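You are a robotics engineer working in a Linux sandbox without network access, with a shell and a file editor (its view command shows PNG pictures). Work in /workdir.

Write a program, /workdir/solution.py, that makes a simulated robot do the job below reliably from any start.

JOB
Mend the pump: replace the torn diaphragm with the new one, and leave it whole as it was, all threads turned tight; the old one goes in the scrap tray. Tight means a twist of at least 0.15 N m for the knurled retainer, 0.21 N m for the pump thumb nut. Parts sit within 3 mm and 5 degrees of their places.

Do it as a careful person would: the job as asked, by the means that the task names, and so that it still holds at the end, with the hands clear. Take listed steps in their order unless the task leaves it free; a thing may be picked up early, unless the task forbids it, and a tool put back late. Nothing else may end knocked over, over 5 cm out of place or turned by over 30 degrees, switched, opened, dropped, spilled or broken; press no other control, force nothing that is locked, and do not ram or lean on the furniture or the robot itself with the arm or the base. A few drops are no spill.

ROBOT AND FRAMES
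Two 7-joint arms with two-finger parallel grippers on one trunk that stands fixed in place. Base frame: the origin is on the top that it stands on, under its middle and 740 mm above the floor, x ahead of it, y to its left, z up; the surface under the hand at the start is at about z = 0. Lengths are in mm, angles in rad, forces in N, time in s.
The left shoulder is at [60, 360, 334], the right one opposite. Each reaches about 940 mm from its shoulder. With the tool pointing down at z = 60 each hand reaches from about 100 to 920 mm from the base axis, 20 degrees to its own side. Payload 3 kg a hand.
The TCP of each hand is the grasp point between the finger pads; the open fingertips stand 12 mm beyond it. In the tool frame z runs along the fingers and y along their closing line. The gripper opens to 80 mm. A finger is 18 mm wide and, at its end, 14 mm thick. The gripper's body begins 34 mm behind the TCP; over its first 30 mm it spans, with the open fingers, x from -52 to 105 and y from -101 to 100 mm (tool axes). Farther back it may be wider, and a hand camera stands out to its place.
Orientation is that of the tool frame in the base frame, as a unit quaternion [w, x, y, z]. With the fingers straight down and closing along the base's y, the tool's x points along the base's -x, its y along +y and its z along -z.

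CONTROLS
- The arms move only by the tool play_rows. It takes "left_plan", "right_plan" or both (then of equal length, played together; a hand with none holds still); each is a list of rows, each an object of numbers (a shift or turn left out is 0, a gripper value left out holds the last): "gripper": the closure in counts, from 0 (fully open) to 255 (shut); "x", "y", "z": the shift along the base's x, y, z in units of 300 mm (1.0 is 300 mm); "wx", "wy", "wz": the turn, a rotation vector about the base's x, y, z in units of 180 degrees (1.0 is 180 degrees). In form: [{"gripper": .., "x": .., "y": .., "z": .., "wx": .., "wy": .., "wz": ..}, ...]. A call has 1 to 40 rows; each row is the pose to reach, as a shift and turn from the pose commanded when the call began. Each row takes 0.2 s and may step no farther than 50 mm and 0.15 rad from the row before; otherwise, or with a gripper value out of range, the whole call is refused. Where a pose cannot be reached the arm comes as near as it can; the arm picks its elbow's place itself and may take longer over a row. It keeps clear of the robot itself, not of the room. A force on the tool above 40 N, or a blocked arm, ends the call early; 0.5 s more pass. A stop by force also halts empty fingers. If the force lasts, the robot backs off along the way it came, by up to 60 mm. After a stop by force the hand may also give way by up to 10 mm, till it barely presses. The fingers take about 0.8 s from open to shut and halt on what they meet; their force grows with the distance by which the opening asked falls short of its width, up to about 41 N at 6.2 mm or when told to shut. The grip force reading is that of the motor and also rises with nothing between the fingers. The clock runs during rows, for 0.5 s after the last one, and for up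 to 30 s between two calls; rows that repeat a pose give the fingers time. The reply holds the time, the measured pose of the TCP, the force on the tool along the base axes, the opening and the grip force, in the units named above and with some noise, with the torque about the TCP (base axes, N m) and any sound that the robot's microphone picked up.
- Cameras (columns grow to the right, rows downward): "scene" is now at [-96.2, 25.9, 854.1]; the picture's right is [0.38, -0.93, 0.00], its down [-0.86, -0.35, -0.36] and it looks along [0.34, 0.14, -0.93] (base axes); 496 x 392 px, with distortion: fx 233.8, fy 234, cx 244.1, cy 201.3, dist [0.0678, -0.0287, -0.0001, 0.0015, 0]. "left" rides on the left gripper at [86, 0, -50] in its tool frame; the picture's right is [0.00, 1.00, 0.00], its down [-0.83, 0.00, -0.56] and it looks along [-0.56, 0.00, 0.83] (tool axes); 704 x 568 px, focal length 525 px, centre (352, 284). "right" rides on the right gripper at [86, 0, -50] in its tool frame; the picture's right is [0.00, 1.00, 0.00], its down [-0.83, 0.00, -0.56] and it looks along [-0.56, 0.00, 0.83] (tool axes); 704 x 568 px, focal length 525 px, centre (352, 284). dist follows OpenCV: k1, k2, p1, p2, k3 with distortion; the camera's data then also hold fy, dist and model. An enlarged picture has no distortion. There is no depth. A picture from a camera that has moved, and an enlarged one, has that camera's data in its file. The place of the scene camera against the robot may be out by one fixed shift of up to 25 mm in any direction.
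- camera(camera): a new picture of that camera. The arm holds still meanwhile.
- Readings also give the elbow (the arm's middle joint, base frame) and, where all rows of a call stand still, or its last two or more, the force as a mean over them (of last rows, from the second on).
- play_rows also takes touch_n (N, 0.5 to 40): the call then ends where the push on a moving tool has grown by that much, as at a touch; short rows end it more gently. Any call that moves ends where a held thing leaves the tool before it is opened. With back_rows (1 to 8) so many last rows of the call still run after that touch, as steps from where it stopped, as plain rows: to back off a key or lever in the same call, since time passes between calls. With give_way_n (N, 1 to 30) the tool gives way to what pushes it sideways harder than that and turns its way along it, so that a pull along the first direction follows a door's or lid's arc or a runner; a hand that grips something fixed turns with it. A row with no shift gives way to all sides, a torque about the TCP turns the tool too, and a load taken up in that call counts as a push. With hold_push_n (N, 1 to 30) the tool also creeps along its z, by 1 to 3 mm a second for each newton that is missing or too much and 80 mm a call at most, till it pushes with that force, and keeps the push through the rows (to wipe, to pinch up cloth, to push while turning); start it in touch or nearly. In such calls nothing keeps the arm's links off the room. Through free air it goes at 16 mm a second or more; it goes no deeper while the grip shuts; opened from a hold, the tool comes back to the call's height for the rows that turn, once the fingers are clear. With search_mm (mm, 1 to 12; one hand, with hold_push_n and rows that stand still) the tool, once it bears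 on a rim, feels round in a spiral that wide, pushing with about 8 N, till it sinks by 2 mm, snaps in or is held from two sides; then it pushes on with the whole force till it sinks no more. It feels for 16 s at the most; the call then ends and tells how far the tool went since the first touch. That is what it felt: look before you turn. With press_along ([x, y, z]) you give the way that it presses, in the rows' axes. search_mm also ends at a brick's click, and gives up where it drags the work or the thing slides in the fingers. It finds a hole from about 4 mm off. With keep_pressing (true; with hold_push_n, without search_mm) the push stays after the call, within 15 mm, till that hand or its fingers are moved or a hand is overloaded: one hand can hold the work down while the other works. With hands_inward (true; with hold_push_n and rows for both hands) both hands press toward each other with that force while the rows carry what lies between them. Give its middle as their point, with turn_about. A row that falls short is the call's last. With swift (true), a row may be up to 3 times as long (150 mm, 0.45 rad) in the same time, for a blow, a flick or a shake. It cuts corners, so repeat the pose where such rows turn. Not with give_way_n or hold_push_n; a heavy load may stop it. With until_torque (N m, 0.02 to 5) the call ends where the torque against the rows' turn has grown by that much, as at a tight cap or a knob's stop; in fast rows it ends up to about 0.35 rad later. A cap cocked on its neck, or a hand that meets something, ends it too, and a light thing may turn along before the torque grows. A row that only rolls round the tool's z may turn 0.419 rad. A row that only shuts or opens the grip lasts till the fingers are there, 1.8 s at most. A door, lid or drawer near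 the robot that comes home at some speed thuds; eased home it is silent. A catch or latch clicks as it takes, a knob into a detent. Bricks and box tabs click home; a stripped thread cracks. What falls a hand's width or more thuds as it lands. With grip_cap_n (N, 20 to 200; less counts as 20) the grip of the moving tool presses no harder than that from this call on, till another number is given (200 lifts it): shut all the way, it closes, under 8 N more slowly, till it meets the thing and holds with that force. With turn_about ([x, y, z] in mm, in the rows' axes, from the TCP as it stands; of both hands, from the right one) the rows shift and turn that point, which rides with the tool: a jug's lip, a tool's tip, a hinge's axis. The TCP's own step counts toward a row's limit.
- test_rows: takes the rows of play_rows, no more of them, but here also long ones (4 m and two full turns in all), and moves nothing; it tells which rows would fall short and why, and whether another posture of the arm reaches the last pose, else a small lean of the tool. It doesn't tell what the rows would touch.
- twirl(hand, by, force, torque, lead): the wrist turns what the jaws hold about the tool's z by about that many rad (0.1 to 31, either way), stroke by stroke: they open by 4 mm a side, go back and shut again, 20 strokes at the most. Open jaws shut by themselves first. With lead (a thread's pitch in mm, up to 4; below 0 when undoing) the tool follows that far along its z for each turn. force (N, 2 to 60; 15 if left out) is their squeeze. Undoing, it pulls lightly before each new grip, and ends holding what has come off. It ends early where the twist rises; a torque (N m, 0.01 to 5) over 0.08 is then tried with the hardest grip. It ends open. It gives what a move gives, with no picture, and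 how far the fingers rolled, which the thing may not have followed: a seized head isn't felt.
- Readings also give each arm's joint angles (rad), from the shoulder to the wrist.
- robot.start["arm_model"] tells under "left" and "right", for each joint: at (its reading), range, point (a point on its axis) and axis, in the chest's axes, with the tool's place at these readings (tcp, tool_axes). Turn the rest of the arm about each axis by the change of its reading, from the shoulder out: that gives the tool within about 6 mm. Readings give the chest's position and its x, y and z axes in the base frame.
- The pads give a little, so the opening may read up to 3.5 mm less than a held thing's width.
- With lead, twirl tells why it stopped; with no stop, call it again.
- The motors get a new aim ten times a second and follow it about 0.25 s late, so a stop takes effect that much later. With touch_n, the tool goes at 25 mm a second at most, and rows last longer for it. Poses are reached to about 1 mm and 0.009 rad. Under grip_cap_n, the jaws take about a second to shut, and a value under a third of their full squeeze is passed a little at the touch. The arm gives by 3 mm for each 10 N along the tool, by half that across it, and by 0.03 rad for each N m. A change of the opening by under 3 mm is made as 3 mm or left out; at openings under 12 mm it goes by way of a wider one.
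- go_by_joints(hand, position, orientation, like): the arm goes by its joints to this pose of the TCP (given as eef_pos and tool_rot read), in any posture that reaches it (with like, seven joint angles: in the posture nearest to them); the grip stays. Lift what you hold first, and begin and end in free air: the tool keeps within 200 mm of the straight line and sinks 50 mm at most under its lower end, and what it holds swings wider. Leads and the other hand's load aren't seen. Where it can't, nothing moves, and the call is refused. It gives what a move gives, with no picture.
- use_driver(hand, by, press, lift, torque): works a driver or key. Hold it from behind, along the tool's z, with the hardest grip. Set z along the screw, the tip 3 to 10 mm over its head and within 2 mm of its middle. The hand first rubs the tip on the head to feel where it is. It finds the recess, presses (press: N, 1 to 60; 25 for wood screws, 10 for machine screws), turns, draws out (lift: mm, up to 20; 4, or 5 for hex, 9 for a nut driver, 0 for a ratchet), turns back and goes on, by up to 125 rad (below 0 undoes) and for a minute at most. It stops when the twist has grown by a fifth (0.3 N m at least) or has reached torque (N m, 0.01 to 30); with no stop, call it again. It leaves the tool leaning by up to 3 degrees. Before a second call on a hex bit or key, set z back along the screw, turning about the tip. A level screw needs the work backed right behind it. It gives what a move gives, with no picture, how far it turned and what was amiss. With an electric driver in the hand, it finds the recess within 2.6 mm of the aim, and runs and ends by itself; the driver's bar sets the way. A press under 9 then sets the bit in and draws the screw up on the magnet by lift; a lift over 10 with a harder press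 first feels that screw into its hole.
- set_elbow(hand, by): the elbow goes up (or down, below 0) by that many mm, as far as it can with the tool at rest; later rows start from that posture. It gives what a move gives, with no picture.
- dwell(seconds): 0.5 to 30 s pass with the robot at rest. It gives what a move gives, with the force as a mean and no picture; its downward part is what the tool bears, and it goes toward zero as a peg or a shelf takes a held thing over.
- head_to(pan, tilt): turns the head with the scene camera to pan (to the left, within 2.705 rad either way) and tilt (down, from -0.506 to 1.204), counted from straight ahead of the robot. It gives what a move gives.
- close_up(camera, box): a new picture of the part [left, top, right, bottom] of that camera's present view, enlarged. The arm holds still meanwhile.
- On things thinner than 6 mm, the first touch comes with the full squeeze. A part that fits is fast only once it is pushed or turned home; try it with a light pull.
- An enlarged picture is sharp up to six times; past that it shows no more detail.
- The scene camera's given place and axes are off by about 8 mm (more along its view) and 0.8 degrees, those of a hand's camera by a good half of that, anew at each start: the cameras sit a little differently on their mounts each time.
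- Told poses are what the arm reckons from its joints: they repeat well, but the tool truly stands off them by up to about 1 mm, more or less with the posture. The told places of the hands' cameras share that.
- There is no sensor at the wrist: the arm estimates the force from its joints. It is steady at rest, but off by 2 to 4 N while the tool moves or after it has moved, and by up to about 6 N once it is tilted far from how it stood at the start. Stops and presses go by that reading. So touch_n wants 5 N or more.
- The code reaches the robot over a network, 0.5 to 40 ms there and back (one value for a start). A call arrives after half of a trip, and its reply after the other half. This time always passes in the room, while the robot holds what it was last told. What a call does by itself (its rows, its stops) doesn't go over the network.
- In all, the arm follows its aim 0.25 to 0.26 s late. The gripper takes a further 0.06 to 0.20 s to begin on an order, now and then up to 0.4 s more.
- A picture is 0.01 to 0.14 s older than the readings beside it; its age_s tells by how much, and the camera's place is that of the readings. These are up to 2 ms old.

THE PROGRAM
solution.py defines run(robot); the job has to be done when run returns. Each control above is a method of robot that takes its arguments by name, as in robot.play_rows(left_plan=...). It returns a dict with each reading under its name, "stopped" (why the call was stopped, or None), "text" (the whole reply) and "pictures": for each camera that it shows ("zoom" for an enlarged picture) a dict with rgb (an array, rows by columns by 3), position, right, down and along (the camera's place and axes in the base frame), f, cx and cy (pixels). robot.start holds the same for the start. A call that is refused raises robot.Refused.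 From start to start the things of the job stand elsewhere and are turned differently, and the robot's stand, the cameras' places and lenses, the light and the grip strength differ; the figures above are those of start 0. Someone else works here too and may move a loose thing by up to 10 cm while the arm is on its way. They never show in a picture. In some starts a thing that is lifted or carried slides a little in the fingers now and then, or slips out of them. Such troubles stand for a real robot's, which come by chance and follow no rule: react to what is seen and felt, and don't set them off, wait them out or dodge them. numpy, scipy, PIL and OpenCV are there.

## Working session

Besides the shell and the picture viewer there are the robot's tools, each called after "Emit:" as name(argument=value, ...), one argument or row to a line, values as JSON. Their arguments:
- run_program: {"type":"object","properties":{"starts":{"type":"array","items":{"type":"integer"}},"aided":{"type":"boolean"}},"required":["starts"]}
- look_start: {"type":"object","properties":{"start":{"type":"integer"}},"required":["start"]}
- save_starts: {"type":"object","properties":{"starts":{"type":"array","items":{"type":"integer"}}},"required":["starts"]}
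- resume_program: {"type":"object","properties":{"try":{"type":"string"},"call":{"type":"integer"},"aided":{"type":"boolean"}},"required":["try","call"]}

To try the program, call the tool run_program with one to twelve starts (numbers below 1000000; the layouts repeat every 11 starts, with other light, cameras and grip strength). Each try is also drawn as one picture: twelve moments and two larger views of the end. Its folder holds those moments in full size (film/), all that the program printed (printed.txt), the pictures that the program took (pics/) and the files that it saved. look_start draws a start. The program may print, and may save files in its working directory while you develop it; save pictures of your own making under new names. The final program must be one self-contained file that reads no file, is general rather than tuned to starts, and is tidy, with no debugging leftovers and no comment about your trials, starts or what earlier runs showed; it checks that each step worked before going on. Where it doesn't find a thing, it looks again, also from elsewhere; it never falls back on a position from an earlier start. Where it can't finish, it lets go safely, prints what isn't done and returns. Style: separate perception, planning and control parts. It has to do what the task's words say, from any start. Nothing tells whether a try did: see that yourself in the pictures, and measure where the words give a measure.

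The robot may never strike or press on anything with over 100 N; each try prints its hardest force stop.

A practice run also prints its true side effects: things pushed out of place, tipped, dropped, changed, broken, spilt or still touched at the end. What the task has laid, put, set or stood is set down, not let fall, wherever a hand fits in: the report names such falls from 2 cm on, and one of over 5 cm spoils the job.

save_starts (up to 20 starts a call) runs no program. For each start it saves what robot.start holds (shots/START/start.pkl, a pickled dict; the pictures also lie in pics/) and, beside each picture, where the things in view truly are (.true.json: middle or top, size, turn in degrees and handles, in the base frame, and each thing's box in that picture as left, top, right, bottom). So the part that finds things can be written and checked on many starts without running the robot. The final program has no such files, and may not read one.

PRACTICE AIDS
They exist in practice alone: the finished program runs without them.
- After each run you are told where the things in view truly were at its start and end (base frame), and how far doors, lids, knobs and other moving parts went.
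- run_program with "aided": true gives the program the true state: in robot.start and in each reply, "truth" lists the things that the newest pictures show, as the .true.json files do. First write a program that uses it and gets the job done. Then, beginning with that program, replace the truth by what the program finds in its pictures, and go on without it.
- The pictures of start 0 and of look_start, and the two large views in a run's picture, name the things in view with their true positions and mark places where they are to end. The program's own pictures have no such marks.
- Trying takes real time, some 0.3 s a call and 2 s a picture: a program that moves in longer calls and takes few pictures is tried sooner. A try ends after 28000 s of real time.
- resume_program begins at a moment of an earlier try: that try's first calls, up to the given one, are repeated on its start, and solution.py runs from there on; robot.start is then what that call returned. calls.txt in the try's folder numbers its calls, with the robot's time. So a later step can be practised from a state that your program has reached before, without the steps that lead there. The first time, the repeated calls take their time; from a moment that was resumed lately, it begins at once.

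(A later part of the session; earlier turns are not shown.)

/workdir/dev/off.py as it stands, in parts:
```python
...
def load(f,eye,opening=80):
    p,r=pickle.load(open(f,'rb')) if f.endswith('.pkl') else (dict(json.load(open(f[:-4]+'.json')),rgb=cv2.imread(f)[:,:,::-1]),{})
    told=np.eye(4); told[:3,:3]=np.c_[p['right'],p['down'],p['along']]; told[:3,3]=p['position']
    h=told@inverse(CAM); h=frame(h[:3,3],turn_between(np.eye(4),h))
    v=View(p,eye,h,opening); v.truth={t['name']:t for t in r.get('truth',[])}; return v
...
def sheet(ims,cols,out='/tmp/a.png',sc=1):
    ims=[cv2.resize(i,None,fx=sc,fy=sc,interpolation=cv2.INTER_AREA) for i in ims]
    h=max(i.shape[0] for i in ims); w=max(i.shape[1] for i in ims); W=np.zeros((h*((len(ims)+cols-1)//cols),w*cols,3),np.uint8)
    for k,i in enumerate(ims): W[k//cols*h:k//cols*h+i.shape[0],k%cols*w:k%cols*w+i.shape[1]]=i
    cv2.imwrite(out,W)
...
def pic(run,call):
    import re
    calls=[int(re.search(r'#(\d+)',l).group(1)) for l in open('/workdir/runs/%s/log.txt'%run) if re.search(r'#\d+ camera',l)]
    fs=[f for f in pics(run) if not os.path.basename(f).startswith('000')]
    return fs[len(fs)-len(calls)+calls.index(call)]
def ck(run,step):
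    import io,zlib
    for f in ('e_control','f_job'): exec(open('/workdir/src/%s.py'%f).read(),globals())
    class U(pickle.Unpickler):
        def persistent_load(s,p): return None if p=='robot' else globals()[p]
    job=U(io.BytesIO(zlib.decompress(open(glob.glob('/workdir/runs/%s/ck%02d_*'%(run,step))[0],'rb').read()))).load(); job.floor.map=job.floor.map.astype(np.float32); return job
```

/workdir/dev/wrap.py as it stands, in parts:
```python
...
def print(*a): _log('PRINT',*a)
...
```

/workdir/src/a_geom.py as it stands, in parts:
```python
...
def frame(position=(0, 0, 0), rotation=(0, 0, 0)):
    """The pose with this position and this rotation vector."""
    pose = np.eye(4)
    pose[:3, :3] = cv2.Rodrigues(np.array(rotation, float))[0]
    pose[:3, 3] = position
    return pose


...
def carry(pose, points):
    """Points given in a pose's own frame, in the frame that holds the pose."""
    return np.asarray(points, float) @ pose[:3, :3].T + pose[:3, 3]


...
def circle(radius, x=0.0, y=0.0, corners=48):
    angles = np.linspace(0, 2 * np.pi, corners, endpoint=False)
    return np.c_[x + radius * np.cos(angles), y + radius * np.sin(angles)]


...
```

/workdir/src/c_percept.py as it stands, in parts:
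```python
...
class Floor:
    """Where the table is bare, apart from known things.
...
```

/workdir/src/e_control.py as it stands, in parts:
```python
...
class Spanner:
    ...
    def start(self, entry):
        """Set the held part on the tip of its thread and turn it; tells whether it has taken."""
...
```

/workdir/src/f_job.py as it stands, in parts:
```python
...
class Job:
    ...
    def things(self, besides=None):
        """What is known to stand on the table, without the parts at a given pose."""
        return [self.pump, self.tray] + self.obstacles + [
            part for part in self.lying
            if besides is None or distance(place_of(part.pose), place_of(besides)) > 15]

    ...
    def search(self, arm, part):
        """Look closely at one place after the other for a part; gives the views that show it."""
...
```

```bash
cd /workdir; cat /tmp/b1.py | head -40; cat dev/w.sh
```

```text
exec(open('dev/off.py').read())
import re
def holds(R,name):
    L=open('runs/%s/log.txt'%R).read().split('\n'); i=next(k for k,l in enumerate(L) if l.endswith(' fit '+name) )
    for l in L[i:]:
        if 'camera' in l: c=int(re.search(r'#(\d+)',l)[1])
        m=re.search(r' hold \[(\S+) (\S+) (\S+)\] y(\S+)',l)
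        if m: return c,level((float(m[1]),float(m[2])),float(m[3]),np.radians(float(m[4])))
if __name__=='__main__':
    nuts,plates,*_=kit(); ims=[]
    for s in (64,66,70,74):
        R='031_start%d'%s; eye=ck(R,1).right.eye
        for p in (plates[0],plates[2],plates[3]):
            c,h=holds(R,p.name); v=load(pic(R,c),eye,p.width)
            x,y=np.meshgrid(np.arange(-60,60,.25),np.arange(30,-30,-.25)); px=v.project(carry(v.hand@h,np.dstack([x,y,np.full_like(x,p.shape.top)])))
            im=v.sample(v.rgb,px)[:,:,::-1].astype(np.uint8).copy(); im[~v.shows(px)]//=2
            for k in range(0,480,40): im[:6,k]=255
            for k in range(0,240,40): im[k,:6]=255
            ims.append(im)
    sheet(ims,3)
w () 
{ 
    awk -v a=$2 -v b=$3 '$1>=a&&$1<=b' runs/$1/log.txt | grep -v "seek_near\|camera" | sed -e 's/stopped in row \([0-9]*\) ([a-z]* hand): /STOP\1 /' -e 's/the force on the tool changed by as much as was asked[^[]*/touch /' -e 's/  */ /g' -e 's/ play / /' -e 's/, / /g' -e 's/Tz [-0-9.]* //' | cut -c1-${4:-190} | awk '{k=$0; sub(/^ *[0-9.]+ #[0-9]+ /,"",k); if (substr(k,1,40)!=p) print; p=substr(k,1,40)}' | head -${5:-14}
}
```

```bash
cd /workdir; for s in 76 78 79 80 82 84 85 87; do awk '/ fit /{n=0} /BADGE/{n++; if($5=="True") printf "%d:%s ",n,$NF}' runs/034_start$s/log.txt; echo; done; cat > /tmp/fk.py <<'EOF'
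exec(open('/workdir/dev/off.py').read())
S=pickle.load(open('/workdir/shots/3/start.pkl','rb')); M=S['arm_model']['right']
def links(q):
    pose=frame(S['chest position']); out=[]
    for point,axis,angle in zip(M['point'],M['axis'],np.array(q)-M['at']):
        out.append((carry(pose,point),pose[:3,:3]@axis))
        pose=pose@frame(point,np.multiply(axis,angle))@frame(np.negative(point))
    return out,carry(pose,M['tcp'])
if __name__=='__main__':
  for q in ([-0.628,0.759,0.778,2.161,0.442,0.745,0.873],[-0.408,0.693,0.501,1.993,0.557,0.949,0.82],[0.351,0.578,-0.255,2.11,1.381,1.005,0.583],[-0.269, 0.677, 0.386, 1.986, 0.702, 0.96, 0.709]):
    L,t=links(q); print([ (p.round().tolist()) for p,a in L[3:]],L[5][1],t.round())
EOF
python3 /tmp/fk.py; ls runs/034_start80/film
```

```text
2:t0 2:t0 2:t0 2:t0 2:t0 2:t0 2:t0 
1:t180 1:t180 1:t180 1:t180 1:t179 
2:t0 1:t180 2:t0 2:t0 2:t0 2:t0 2:t0 2:t0 2:t0 

1:t180 1:t180 
1:t180 
1:t180 1:t179 
[[305.0, -466.0, 523.0], [527.0, -311.0, 239.0], [527.0, -311.0, 239.0], [573.0, -245.0, 126.0]] [0.4  0.71 0.58] [ 544. -175.   60.]
[[312.0, -426.0, 531.0], [575.0, -339.0, 253.0], [575.0, -339.0, 253.0], [616.0, -281.0, 133.0]] [0.47 0.72 0.51] [ 585. -214.   66.]
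[[292.0, -297.0, 555.0], [543.0, -305.0, 253.0], [543.0, -305.0, 253.0], [591.0, -273.0, 127.0]] [0.83 0.36 0.41] [ 591. -198.   61.]
[[317.0, -399.0, 533.0], [575.0, -320.0, 247.0], [575.0, -320.0, 247.0], [614.0, -264.0, 127.0]] [0.54 0.69 0.49] [ 585. -195.   61.]
00_0s.png
01_60s.png
02_106s.png
03_191s.png
04_301s.png
05_468s.png
06_722s.png
07_888s.png
08_1094s.png
09_1350s.png
10_1667s.png
11_1950s.png
```

View /workdir/runs/034_start80/film.png

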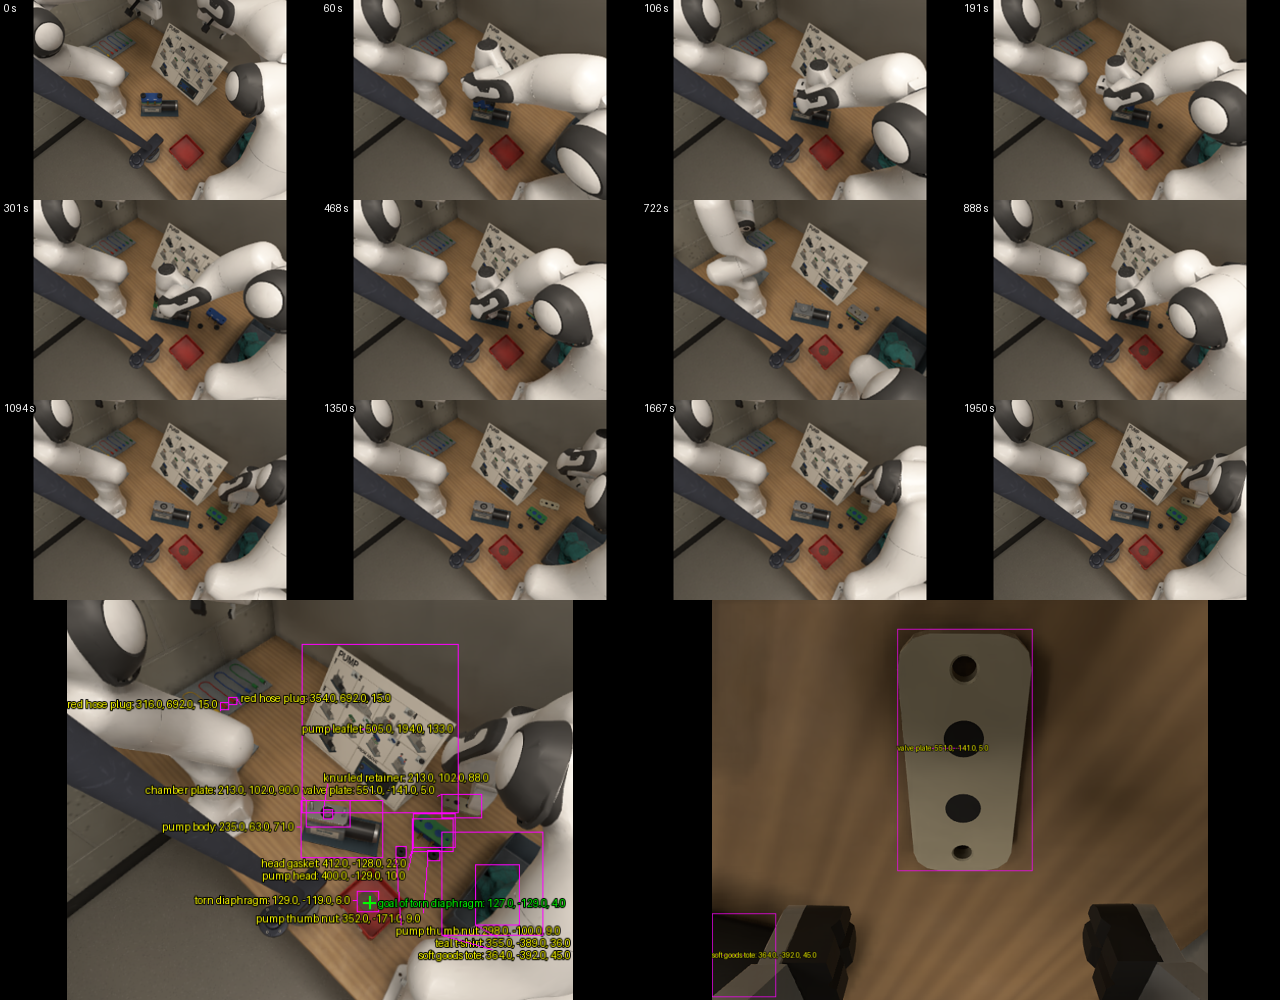

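```bash
cd /workdir; . dev/w.sh; w 034_start78 1368 1378 150 12; w 034_start78 1421 1429 150; w 034_start78 1530 1539 150; w 034_start78 1585 1591 150;  w 034_start79 1292 1298 150; w 034_start79 1635 1639 150; w 034_start79 1700 1726 150 16
```

```text
 1368.4 #712 r 1 [213.3 111.0 111.4] y-52.7 t0.1 F [-1.9 -2.9 9.7] w 47.5 
 1368.4 WATCH valve plate [([214.0 110.0 102.0] -53.0 0 [98.0 107.0])]
 1368.4 BADGE valve plate True TRUTH [214.0 110.0 98.0] y-53 t0
 1368.4 turn_over valve plate
 1374.8 #715 r 21 [570.2 -220.2 185.1] y-45.0 t0.3 F [-2.4 -2.2 2.3] w 47.5 [0.476 0.161 -0.208 2.288 0.052 0.693 -2.126]
 1376.9 #716 r 8 [570.3 -220.8 55.4] y-45.2 t0.2 F [-0.8 -0.7 4.1] w 47.5 STOP8 the force on the tool passed its limit at 40 N (the reading 
 1376.9 PRINT Trouble: the right arm did not get there: STOP8 the force on the tool passed its limit at 40 N (the readings are from after the stop); t
 1376.9 recover valve plate
 1421.5 #745 r 1 [213.0 111.3 111.1] y-52.8 t0.1 F [-2.6 -3.3 9.1] w 47.6 
 1421.5 WATCH valve plate [([214.0 110.0 102.0] -53.0 0 [98.0 107.0])]
 1421.5 BADGE valve plate True TRUTH [214.0 110.0 98.0] y-53 t0
 1421.5 turn_over valve plate
 1428.1 #748 r 21 [569.1 -219.2 55.0] y-45.3 t0.6 F [-2.7 0.3 3.6] w 47.6 STOP21 the force on the tool passed its limit at 40 N (the readin [0.419 0.4
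 1428.1 PRINT Trouble: the right arm did not get there: STOP21 the force on the tool passed its limit at 40 N (the readings are from after the stop); 
 1428.1 recover valve plate
 1530.2 #814 r 1 [212.8 111.6 111.4] y-52.9 t0.3 F [-2.5 -3.1 8.4] w 47.6 
 1530.2 WATCH valve plate [([214.0 110.0 102.0] -53.0 0 [98.0 107.0])]
 1530.2 BADGE valve plate True TRUTH [214.0 110.0 98.0] y-53 t0
 1530.2 turn_over valve plate
 1536.7 #817 r 21 [569.7 -219.7 54.1] y-44.8 t1.0 F [-1.2 -1.2 7.8] w 47.6 [0.302 0.459 -0.03 2.272 0.0 0.422 -2.084]
 1537.5 #818 r 1 [569.6 -219.7 54.1] y-44.8 t1.0 F [-0.9 -1.0 7.6] w 47.6 
 1538.5 #819 r 3 [570.9 -221.5 48.0] y-45.3 t5.1 F [-0.2 0.5 9.6] w 47.6 STOP3 the force on the tool passed its limit at 46 N (the reading 
 1538.5 PRINT Trouble: the right arm did not get there: STOP3 the force on the tool passed its limit at 46 N (the readings are from after the stop); t
 1538.5 recover valve plate
 1585.4 #850 r 1 [213.2 111.1 114.1] y-53.1 t0.3 F [-2.1 -3.0 10.5] w 47.3 
 1585.4 WATCH valve plate [([214.0 110.0 102.0] -53.0 0 [98.0 107.0])]
 1585.4 BADGE valve plate True TRUTH [214.0 110.0 98.0] y-53 t0
 1585.4 turn_over valve plate
 1590.3 #853 r 21 [407.4 -69.8 335.5] y-48.6 t0.3 F [-2.2 -0.5 3.8] w 40.2 STOP13 the held thing left the tool; the commanded pose is now th ['heard: 
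 1590.3 PRINT Trouble: the valve plate slipped out of the fingers.
 1590.3 recover valve plate
 1292.6 #645 r 13 [255.2 19.7 169.9] y-51.4 t0.2 F [-0.5 -2.6 0.3] w 47.3 [1.134 -0.066 -0.04 2.634 0.002 0.574 -1.15]
 1292.6 WATCH valve plate [([255.0 19.0 159.0] 129.0 180 [154.0 164.0])]
 1292.6 BADGE valve plate True TRUTH [255.0 19.0 154.0] y129 t180
 1292.6 turn_over valve plate
 1297.0 #648 r 21 [372.6 -109.6 184.9] y-112.0 t0.2 F [-1.5 -2.1 -0.5] w 37.6 STOP12 the held thing left the tool; the commanded pose is now th [0.766
 1297.0 PRINT Trouble: the valve plate slipped out of the fingers.
 1297.0 recover valve plate
 1635.1 #837 r 13 [255.3 20.1 169.4] y-51.4 t0.2 F [-0.1 -1.7 -0.3] w 47.3 [1.22 -0.065 -0.126 2.634 -0.007 0.571 -1.143]
 1635.1 WATCH valve plate [([256.0 19.0 155.0] -51.0 179 [150.0 161.0])]
 1635.1 BADGE valve plate True TRUTH [256.0 19.0 150.0] y-51 t179
 1635.1 turn_over valve plate
 1638.4 #840 r 21 [287.1 -82.2 185.4] y-51.4 t0.3 F [-0.5 -0.6 0.1] w 40.7 STOP4 the held thing left the tool; the commanded pose is now the ['heard: 
 1638.4 PRINT Trouble: the valve plate slipped out of the fingers.
 1638.4 recover valve plate
 1708.4 #881 r 40 t [182.3 -10.6 21.1] y-146.5 t11.6 F [-0.8 -1.1 0.0] w 0.0 
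 1714.9 #882 r 30 t [265.0 -136.4 21.1] y-146.5 t11.6 F [-1.7 -0.3 0.5] w 0.0 
 1717.1 #883 r 6 [249.3 -137.8 86.5] y-146.5 t11.6 F [-0.2 -1.4 0.3] w 0.0 STOP5 the arm was blocked (arm near the robot's body); the comman 
 1717.1 PRINT Trouble: the right arm did not get there: STOP5 the arm was blocked (arm near the robot's body); the commanded pose is now the measured 
 1717.1 recover valve plate
 1718.2 #884 r 2 [249.3 -137.9 86.4] y-146.5 t11.6 F [-0.2 -1.4 0.3] w 22.0 
 1720.6 #885 r 8 [248.3 -137.4 102.7] y-146.5 t11.5 F [0.7 -1.5 -0.4] w 22.0 ["right hand out of reach approached as far as the arm can: row 2 (row 2:
 1720.6 PRINT Trouble: the right arm did not get there: out of reach.
 1720.6 recover valve plate
 1722.0 #886 r 2 [248.7 -137.3 102.8] y-146.5 t11.5 F [0.6 -1.4 -0.9] w 43.9 
 1722.7 #887 r 7 [248.7 -137.3 102.8] y-146.5 t11.5 F [0.7 -1.4 -0.8] w 43.9 ["right hand out of reach approached as far as the arm can: row 1 (row 1:
 1722.7 PRINT Trouble: the right arm did not get there: out of reach.
 1722.7 recover valve plate
 1723.8 #888 r 2 [248.7 -137.3 102.8] y-146.5 t11.5 F [0.7 -1.4 -0.8] w 66.1 
 1724.5 #889 r 7 [248.7 -137.3 102.8] y-146.5 t11.5 F [0.7 -1.4 -0.9] w 66.1 ["right hand out of reach approached as far as the arm can: row 1 (row 1:
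 1724.5 PRINT Trouble: the right arm did not get there: out of reach.
```

```bash
cd /workdir; grep -E "#(87[5-9]|88[0-7]) " runs/034_start79/log.txt | cut -c1-420; cat > /tmp/fm.py <<'EOF'
exec(open('/workdir/dev/off.py').read())
ims=[]
for a in sys.argv[1:]:
    R,step=a.split(':'); job=ck(R,int(step))
    m=job.floor.map; im=np.dstack([np.where(m>0,230,120)]*3).astype(np.uint8); im=cv2.resize(im,None,fx=1.5,fy=1.5,interpolation=0)
    def px(q): return tuple(((q[:2]-Floor.CORNER)/2.5*1.5).astype(int).tolist())
    for t in job.things():
        for q in carry(t.pose,t.shape.points): cv2.circle(im,px(q),0,(0,0,0),-1)
    for x in range(0,800,100): cv2.line(im,px(np.array([x,-600])),px(np.array([x,800])),(200,180,160))
    for y in range(-500,800,100): cv2.line(im,px(np.array([-100,y])),px(np.array([900,y])),(200,180,160) if y else (0,0,255))
    ims.append(np.ascontiguousarray(im[30:660,30:530][::-1]))
sheet(ims,4)
EOF
python3 /tmp/fm.py 034_start78:3 034_start78:14 034_start84:3 034_start84:14 034_start77:7 034_start76:14 034_start83:8 034_start83:4 2>&1 | tail -3 ; ls runs/034_start83/*.bin
```

```text
 1687.6    #875 play r 2  [334.5 -83.8 213.2] y142.6 t5.7 F [0.8, -2.2, 0.5] Tz 0.04 w 62.6   
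 1687.6    #876 camera right
 1697.7    #878 play r 18  [169.1 -19.3 99.3] y-147.0 t11.6 F [-0.6, -1.5, 1.4] Tz 0.03 w 62.6   [0.866, 0.007, 0.267, 2.873, -0.89, 0.141, 1.433]
 1699.0    #879 play r 1  [169.1 -19.4 99.1] y-147.1 t11.6 F [-0.6, -1.6, 1.5] Tz 0.03 w 0.0   
 1699.9    #880 play r 2  [169.1 -19.4 99.1] y-147.1 t11.6 F [-0.7, -1.6, 1.4] Tz 0.03 w 0.0   
 1708.4    #881 play r 40 t [182.3 -10.6 21.1] y-146.5 t11.6 F [-0.8, -1.1, 0.0] Tz -0.06 w 0.0   
 1714.9    #882 play r 30 t [265.0 -136.4 21.1] y-146.5 t11.6 F [-1.7, -0.3, 0.5] Tz -0.08 w 0.0   
 1717.1    #883 play r 6  [249.3 -137.8 86.5] y-146.5 t11.6 F [-0.2, -1.4, 0.3] Tz 0.08 w 0.0 stopped in row 5 (right hand): the arm was blocked (arm near the robot's body); the comman  
 1718.2    #884 play r 2  [249.3 -137.9 86.4] y-146.5 t11.6 F [-0.2, -1.4, 0.3] Tz 0.07 w 22.0   
 1720.6    #885 play r 8  [248.3 -137.4 102.7] y-146.5 t11.5 F [0.7, -1.5, -0.4] Tz -0.06 w 22.0  ["right hand out of reach, approached as far as the arm can: row 2 (row 2: the arm would meet the robot's body; short by 11.0 mm and 0.0 rad)"] 
 1722.0    #886 play r 2  [248.7 -137.3 102.8] y-146.5 t11.5 F [0.6, -1.4, -0.9] Tz -0.08 w 43.9   
 1722.7    #887 play r 7  [248.7 -137.3 102.8] y-146.5 t11.5 F [0.7, -1.4, -0.8] Tz -0.06 w 43.9  ["right hand out of reach, approached as far as the arm can: row 1 (row 1: the arm would meet the robot's body; short by 14.0 mm and 0.0 rad)"] 
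                             ~~^^^^^^^^^^^^^
  File "<string>", line 43, in ck
IndexError: list index out of range
runs/034_start83/ck01_41.bin
runs/034_start83/ck02_75.bin
runs/034_start83/ck03_109.bin
runs/034_start83/ck04_145.bin
runs/034_start83/ck05_592.bin
runs/034_start83/ck06_609.bin
runs/034_start83/ck07_643.bin
```

```bash
cd /workdir; python3 /tmp/fm.py 034_start78:3 034_start78:4 034_start78:13 034_start78:14 034_start84:3 034_start84:14 034_start76:15 034_start83:5 2>&1 | tail -3
```

```text
(no output)
```

View /tmp/a.png

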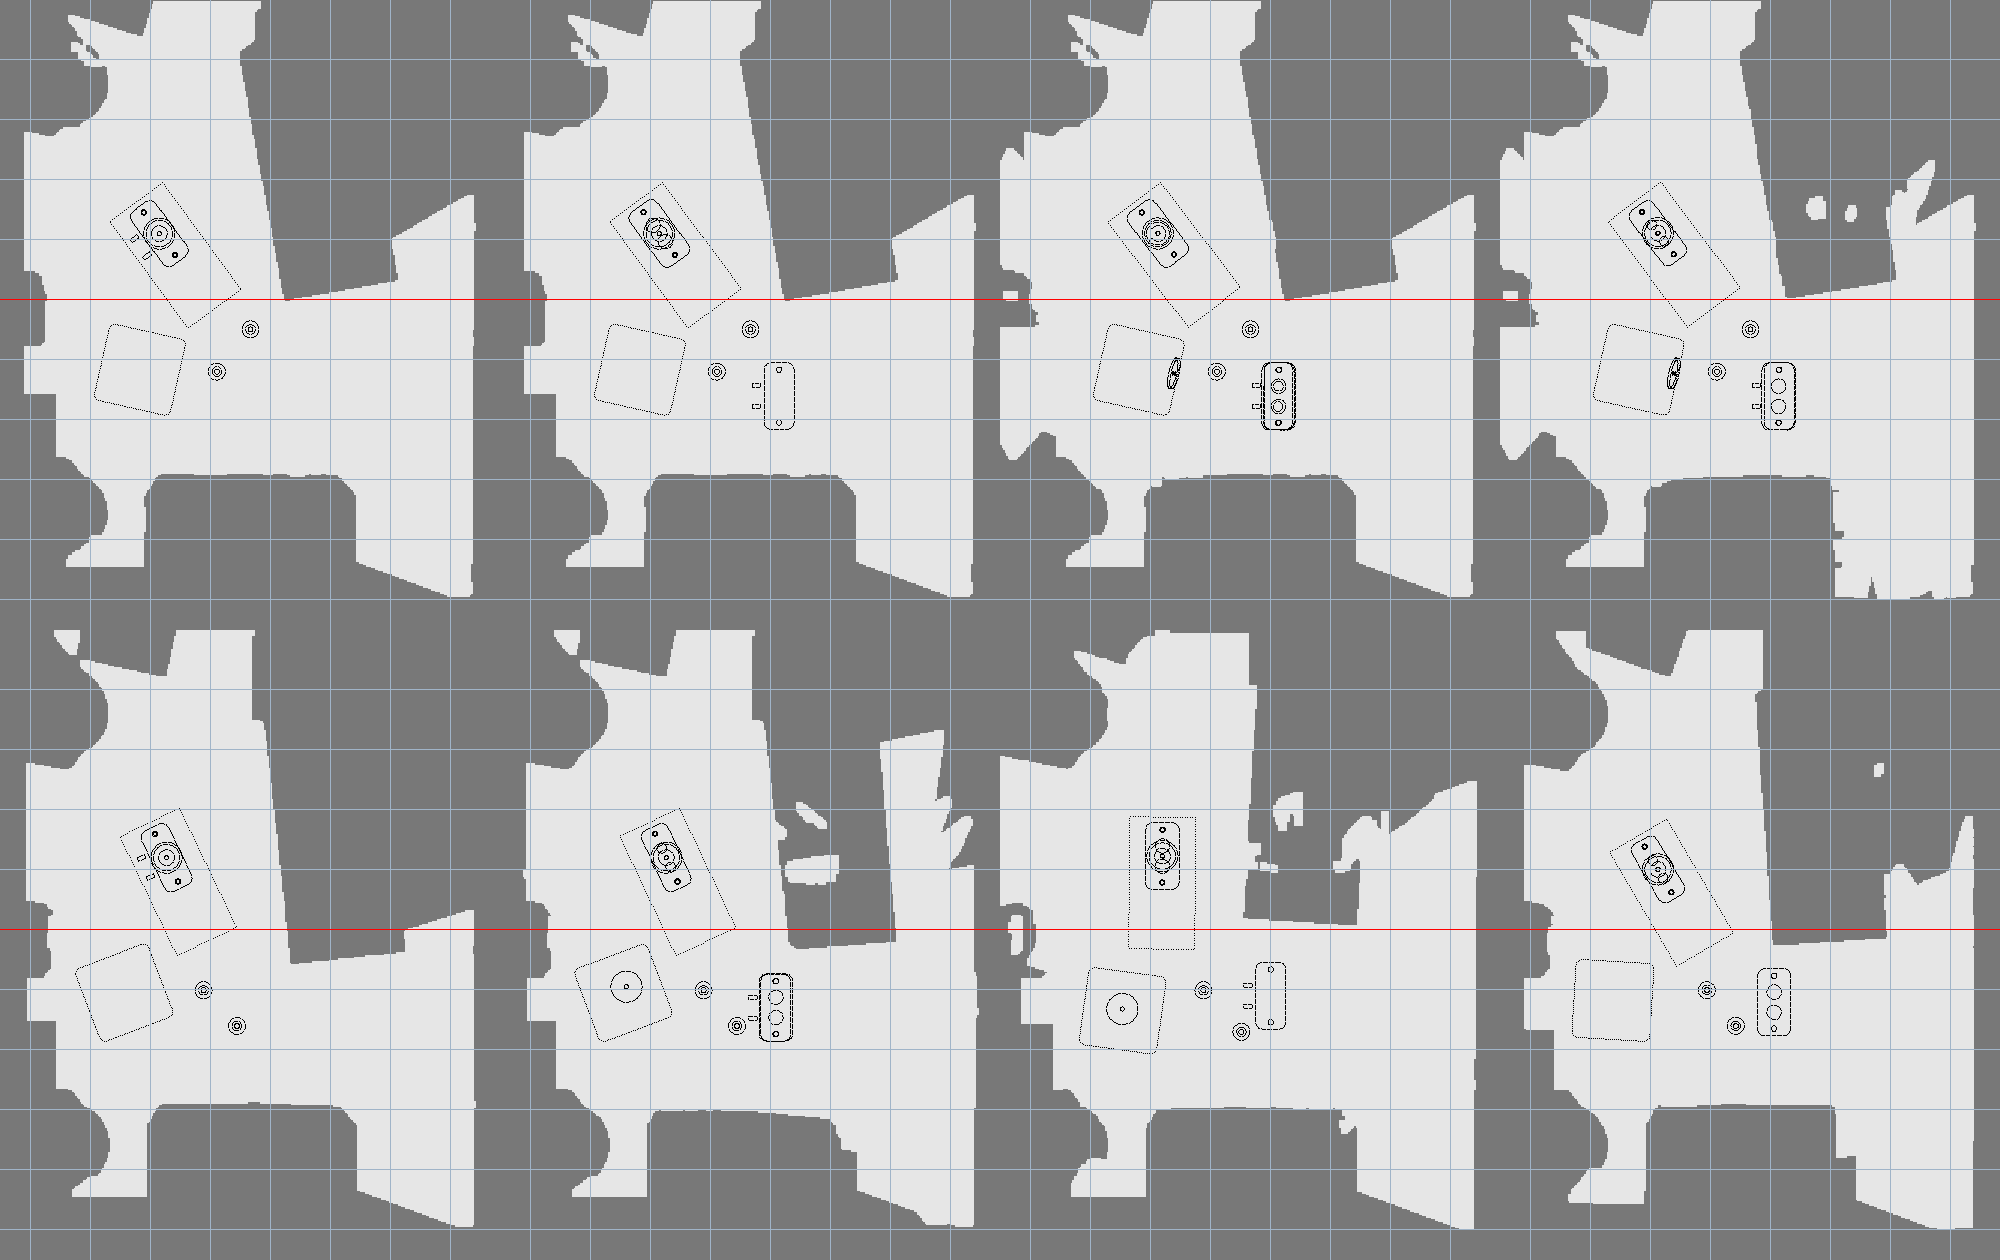

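```bash
cd /workdir; . dev/w.sh; awk '$1>=705&&$1<=775' runs/034_start86/log.txt | grep -v "play\|go_b" | cut -c1-150 | head -24; cat > /tmp/p1.py <<'EOF'
exec(open('/workdir/dev/off.py').read())
import re
def cams(R,t0,t1):
    return [int(re.search(r'#(\d+)',l)[1]) for l in open('/workdir/runs/%s/log.txt'%R) if re.search(r'#\d+ camera',l) and t0<=float(l.split()[0])<=t1]
def raw(R,c): return np.ascontiguousarray(cv2.imread(pic(R,c))[::-1,::-1])
if __name__=='__main__':
    ims=[]
    for a in sys.argv[1:]:
        R,t0,t1=a.split(':'); cs=cams(R,float(t0),float(t1))[-3:]; print(R,cs); ims+=[raw(R,c) for c in cs]
    sheet(ims,3,sc=0.75)
EOF
python3 /tmp/p1.py 034_start86:714:743 034_start81:838:851.2 034_start77:706:718.2
```

```text
  705.3    #354 camera left
  706.9    #356 camera left
  706.9    seek_near new diaphragm [221.6 488.1 20.0] y0.0 t0.0 sup 0.76 n 124
  706.9    seek_near new diaphragm [221.3 488.4 20.0] y0.0 t0.0 sup 0.75 n 140
  706.9    seek_near new diaphragm [219.6 488.4 20.0] y0.0 t0.0 sup 0.76 n 139
  706.9    seek_near new diaphragm [220.3 488.5 20.0] y0.0 t0.0 sup 0.75 n 138
  706.9    seek_near new diaphragm [221.1 489.9 20.0] y0.0 t0.0 sup 0.75 n 124
  706.9    seek_near new diaphragm [220.3 490.2 20.0] y0.0 t0.0 sup 0.74 n 140
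  706.9    seek_near new diaphragm [220.4 490.3 20.0] y0.0 t0.0 sup 0.76 n 139
  706.9    seek_near new diaphragm [220.5 490.5 20.0] y0.0 t0.0 sup 0.78 n 138
  706.9  measure new diaphragm [220.5 490.3 20.0] y0.0 t0.0 TRUTH [221.0 490.0 20.0] y-97 t0 [-0.8 -1.  -5.2]
  711.9  took [0.1 0.0 -4.9] y0.0 t3.2
  713.4 DROP new diaphragm [223. 521.  66.]
  714.7 PRINT Trouble: the new diaphragm slipped out of the fingers.
  714.7 recover new diaphragm
  724.9 locate new diaphragm
  728.2    #372 camera left
  728.2 WATCH new diaphragm [([221.0, 496.0, 26.0], -97.0, 39, [6.0, 46.0])]
  728.2    seek_near new diaphragm [220.8 498.0 20.0] y47.5 t0.0 sup 0.66 n 137
  728.2    seek_near new diaphragm [220.9 496.7 8.0] y47.5 t0.0 sup 0.64 n 137
  728.2    seek_near new diaphragm [221.7 495.2 0.0] y47.5 t0.0 sup 0.47 n 137
  728.2  find new diaphragm [220.8 498.0 20.0] y47.5 t0.0 TRUTH [221.0 496.0 6.0] y-97 t39 [-0.8 -1.  -5.2]
  728.2 pick_up_close new diaphragm
  738.0    #378 camera left
034_start86 [380, 382, 384]
034_start81 [434, 437, 440]
034_start77 [361, 364, 368]
```

View /tmp/a.png

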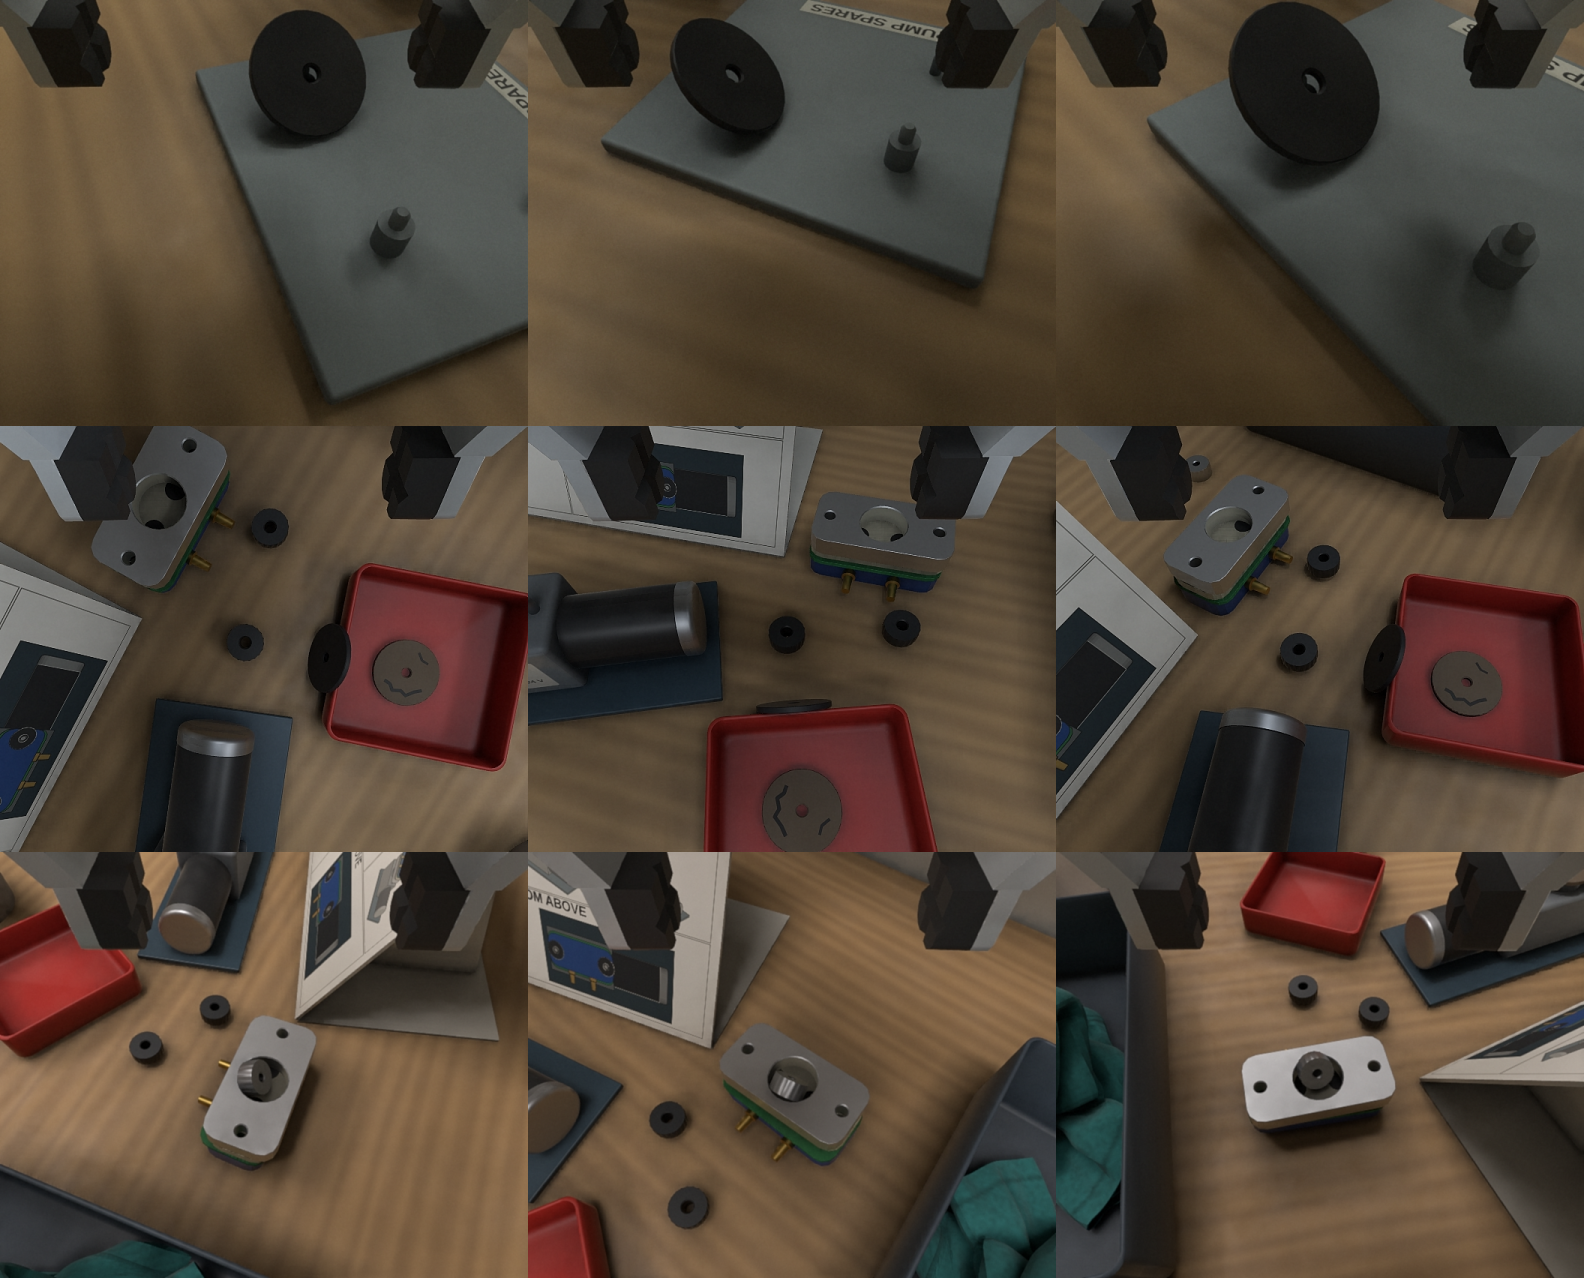

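```bash
cd /workdir; python3 /tmp/p1.py 034_start77:1235:1243.4 034_start83:1305:1318.1 034_start84:735:744.2; grep -h -A0 "HINT" runs/034_start*/log.txt | awk '{print $NF}' | sort -n | awk '{a[int($1*10)]++} END{for(k=0;k<10;k++) printf "%d:%d ",k,a[k]; print ""}'; grep -c . runs/034_start77/log.txt;  grep "test right" runs/034_start77/log.txt | sed 's/.*(row [0-9]*: //' | cut -c1-40 | sort | uniq -c | sort -rn | head -5
```

```text
034_start77 [1319]
034_start83 [719, 722, 725]
034_start84 [393, 396]
0:161 1:4 2:45 3:30 4:7 5:5 6:8 7:7 8:24 9:4 
2397
    663 the arm would meet the other arm; short 
     37 the arm would meet the robot's body; sho
     16 joint 7 at its end (1 is at the shoulder
     14 the arm is stretched; short by 13.0 mm a
     13 the arm is stretched; short by 15.0 mm a
```

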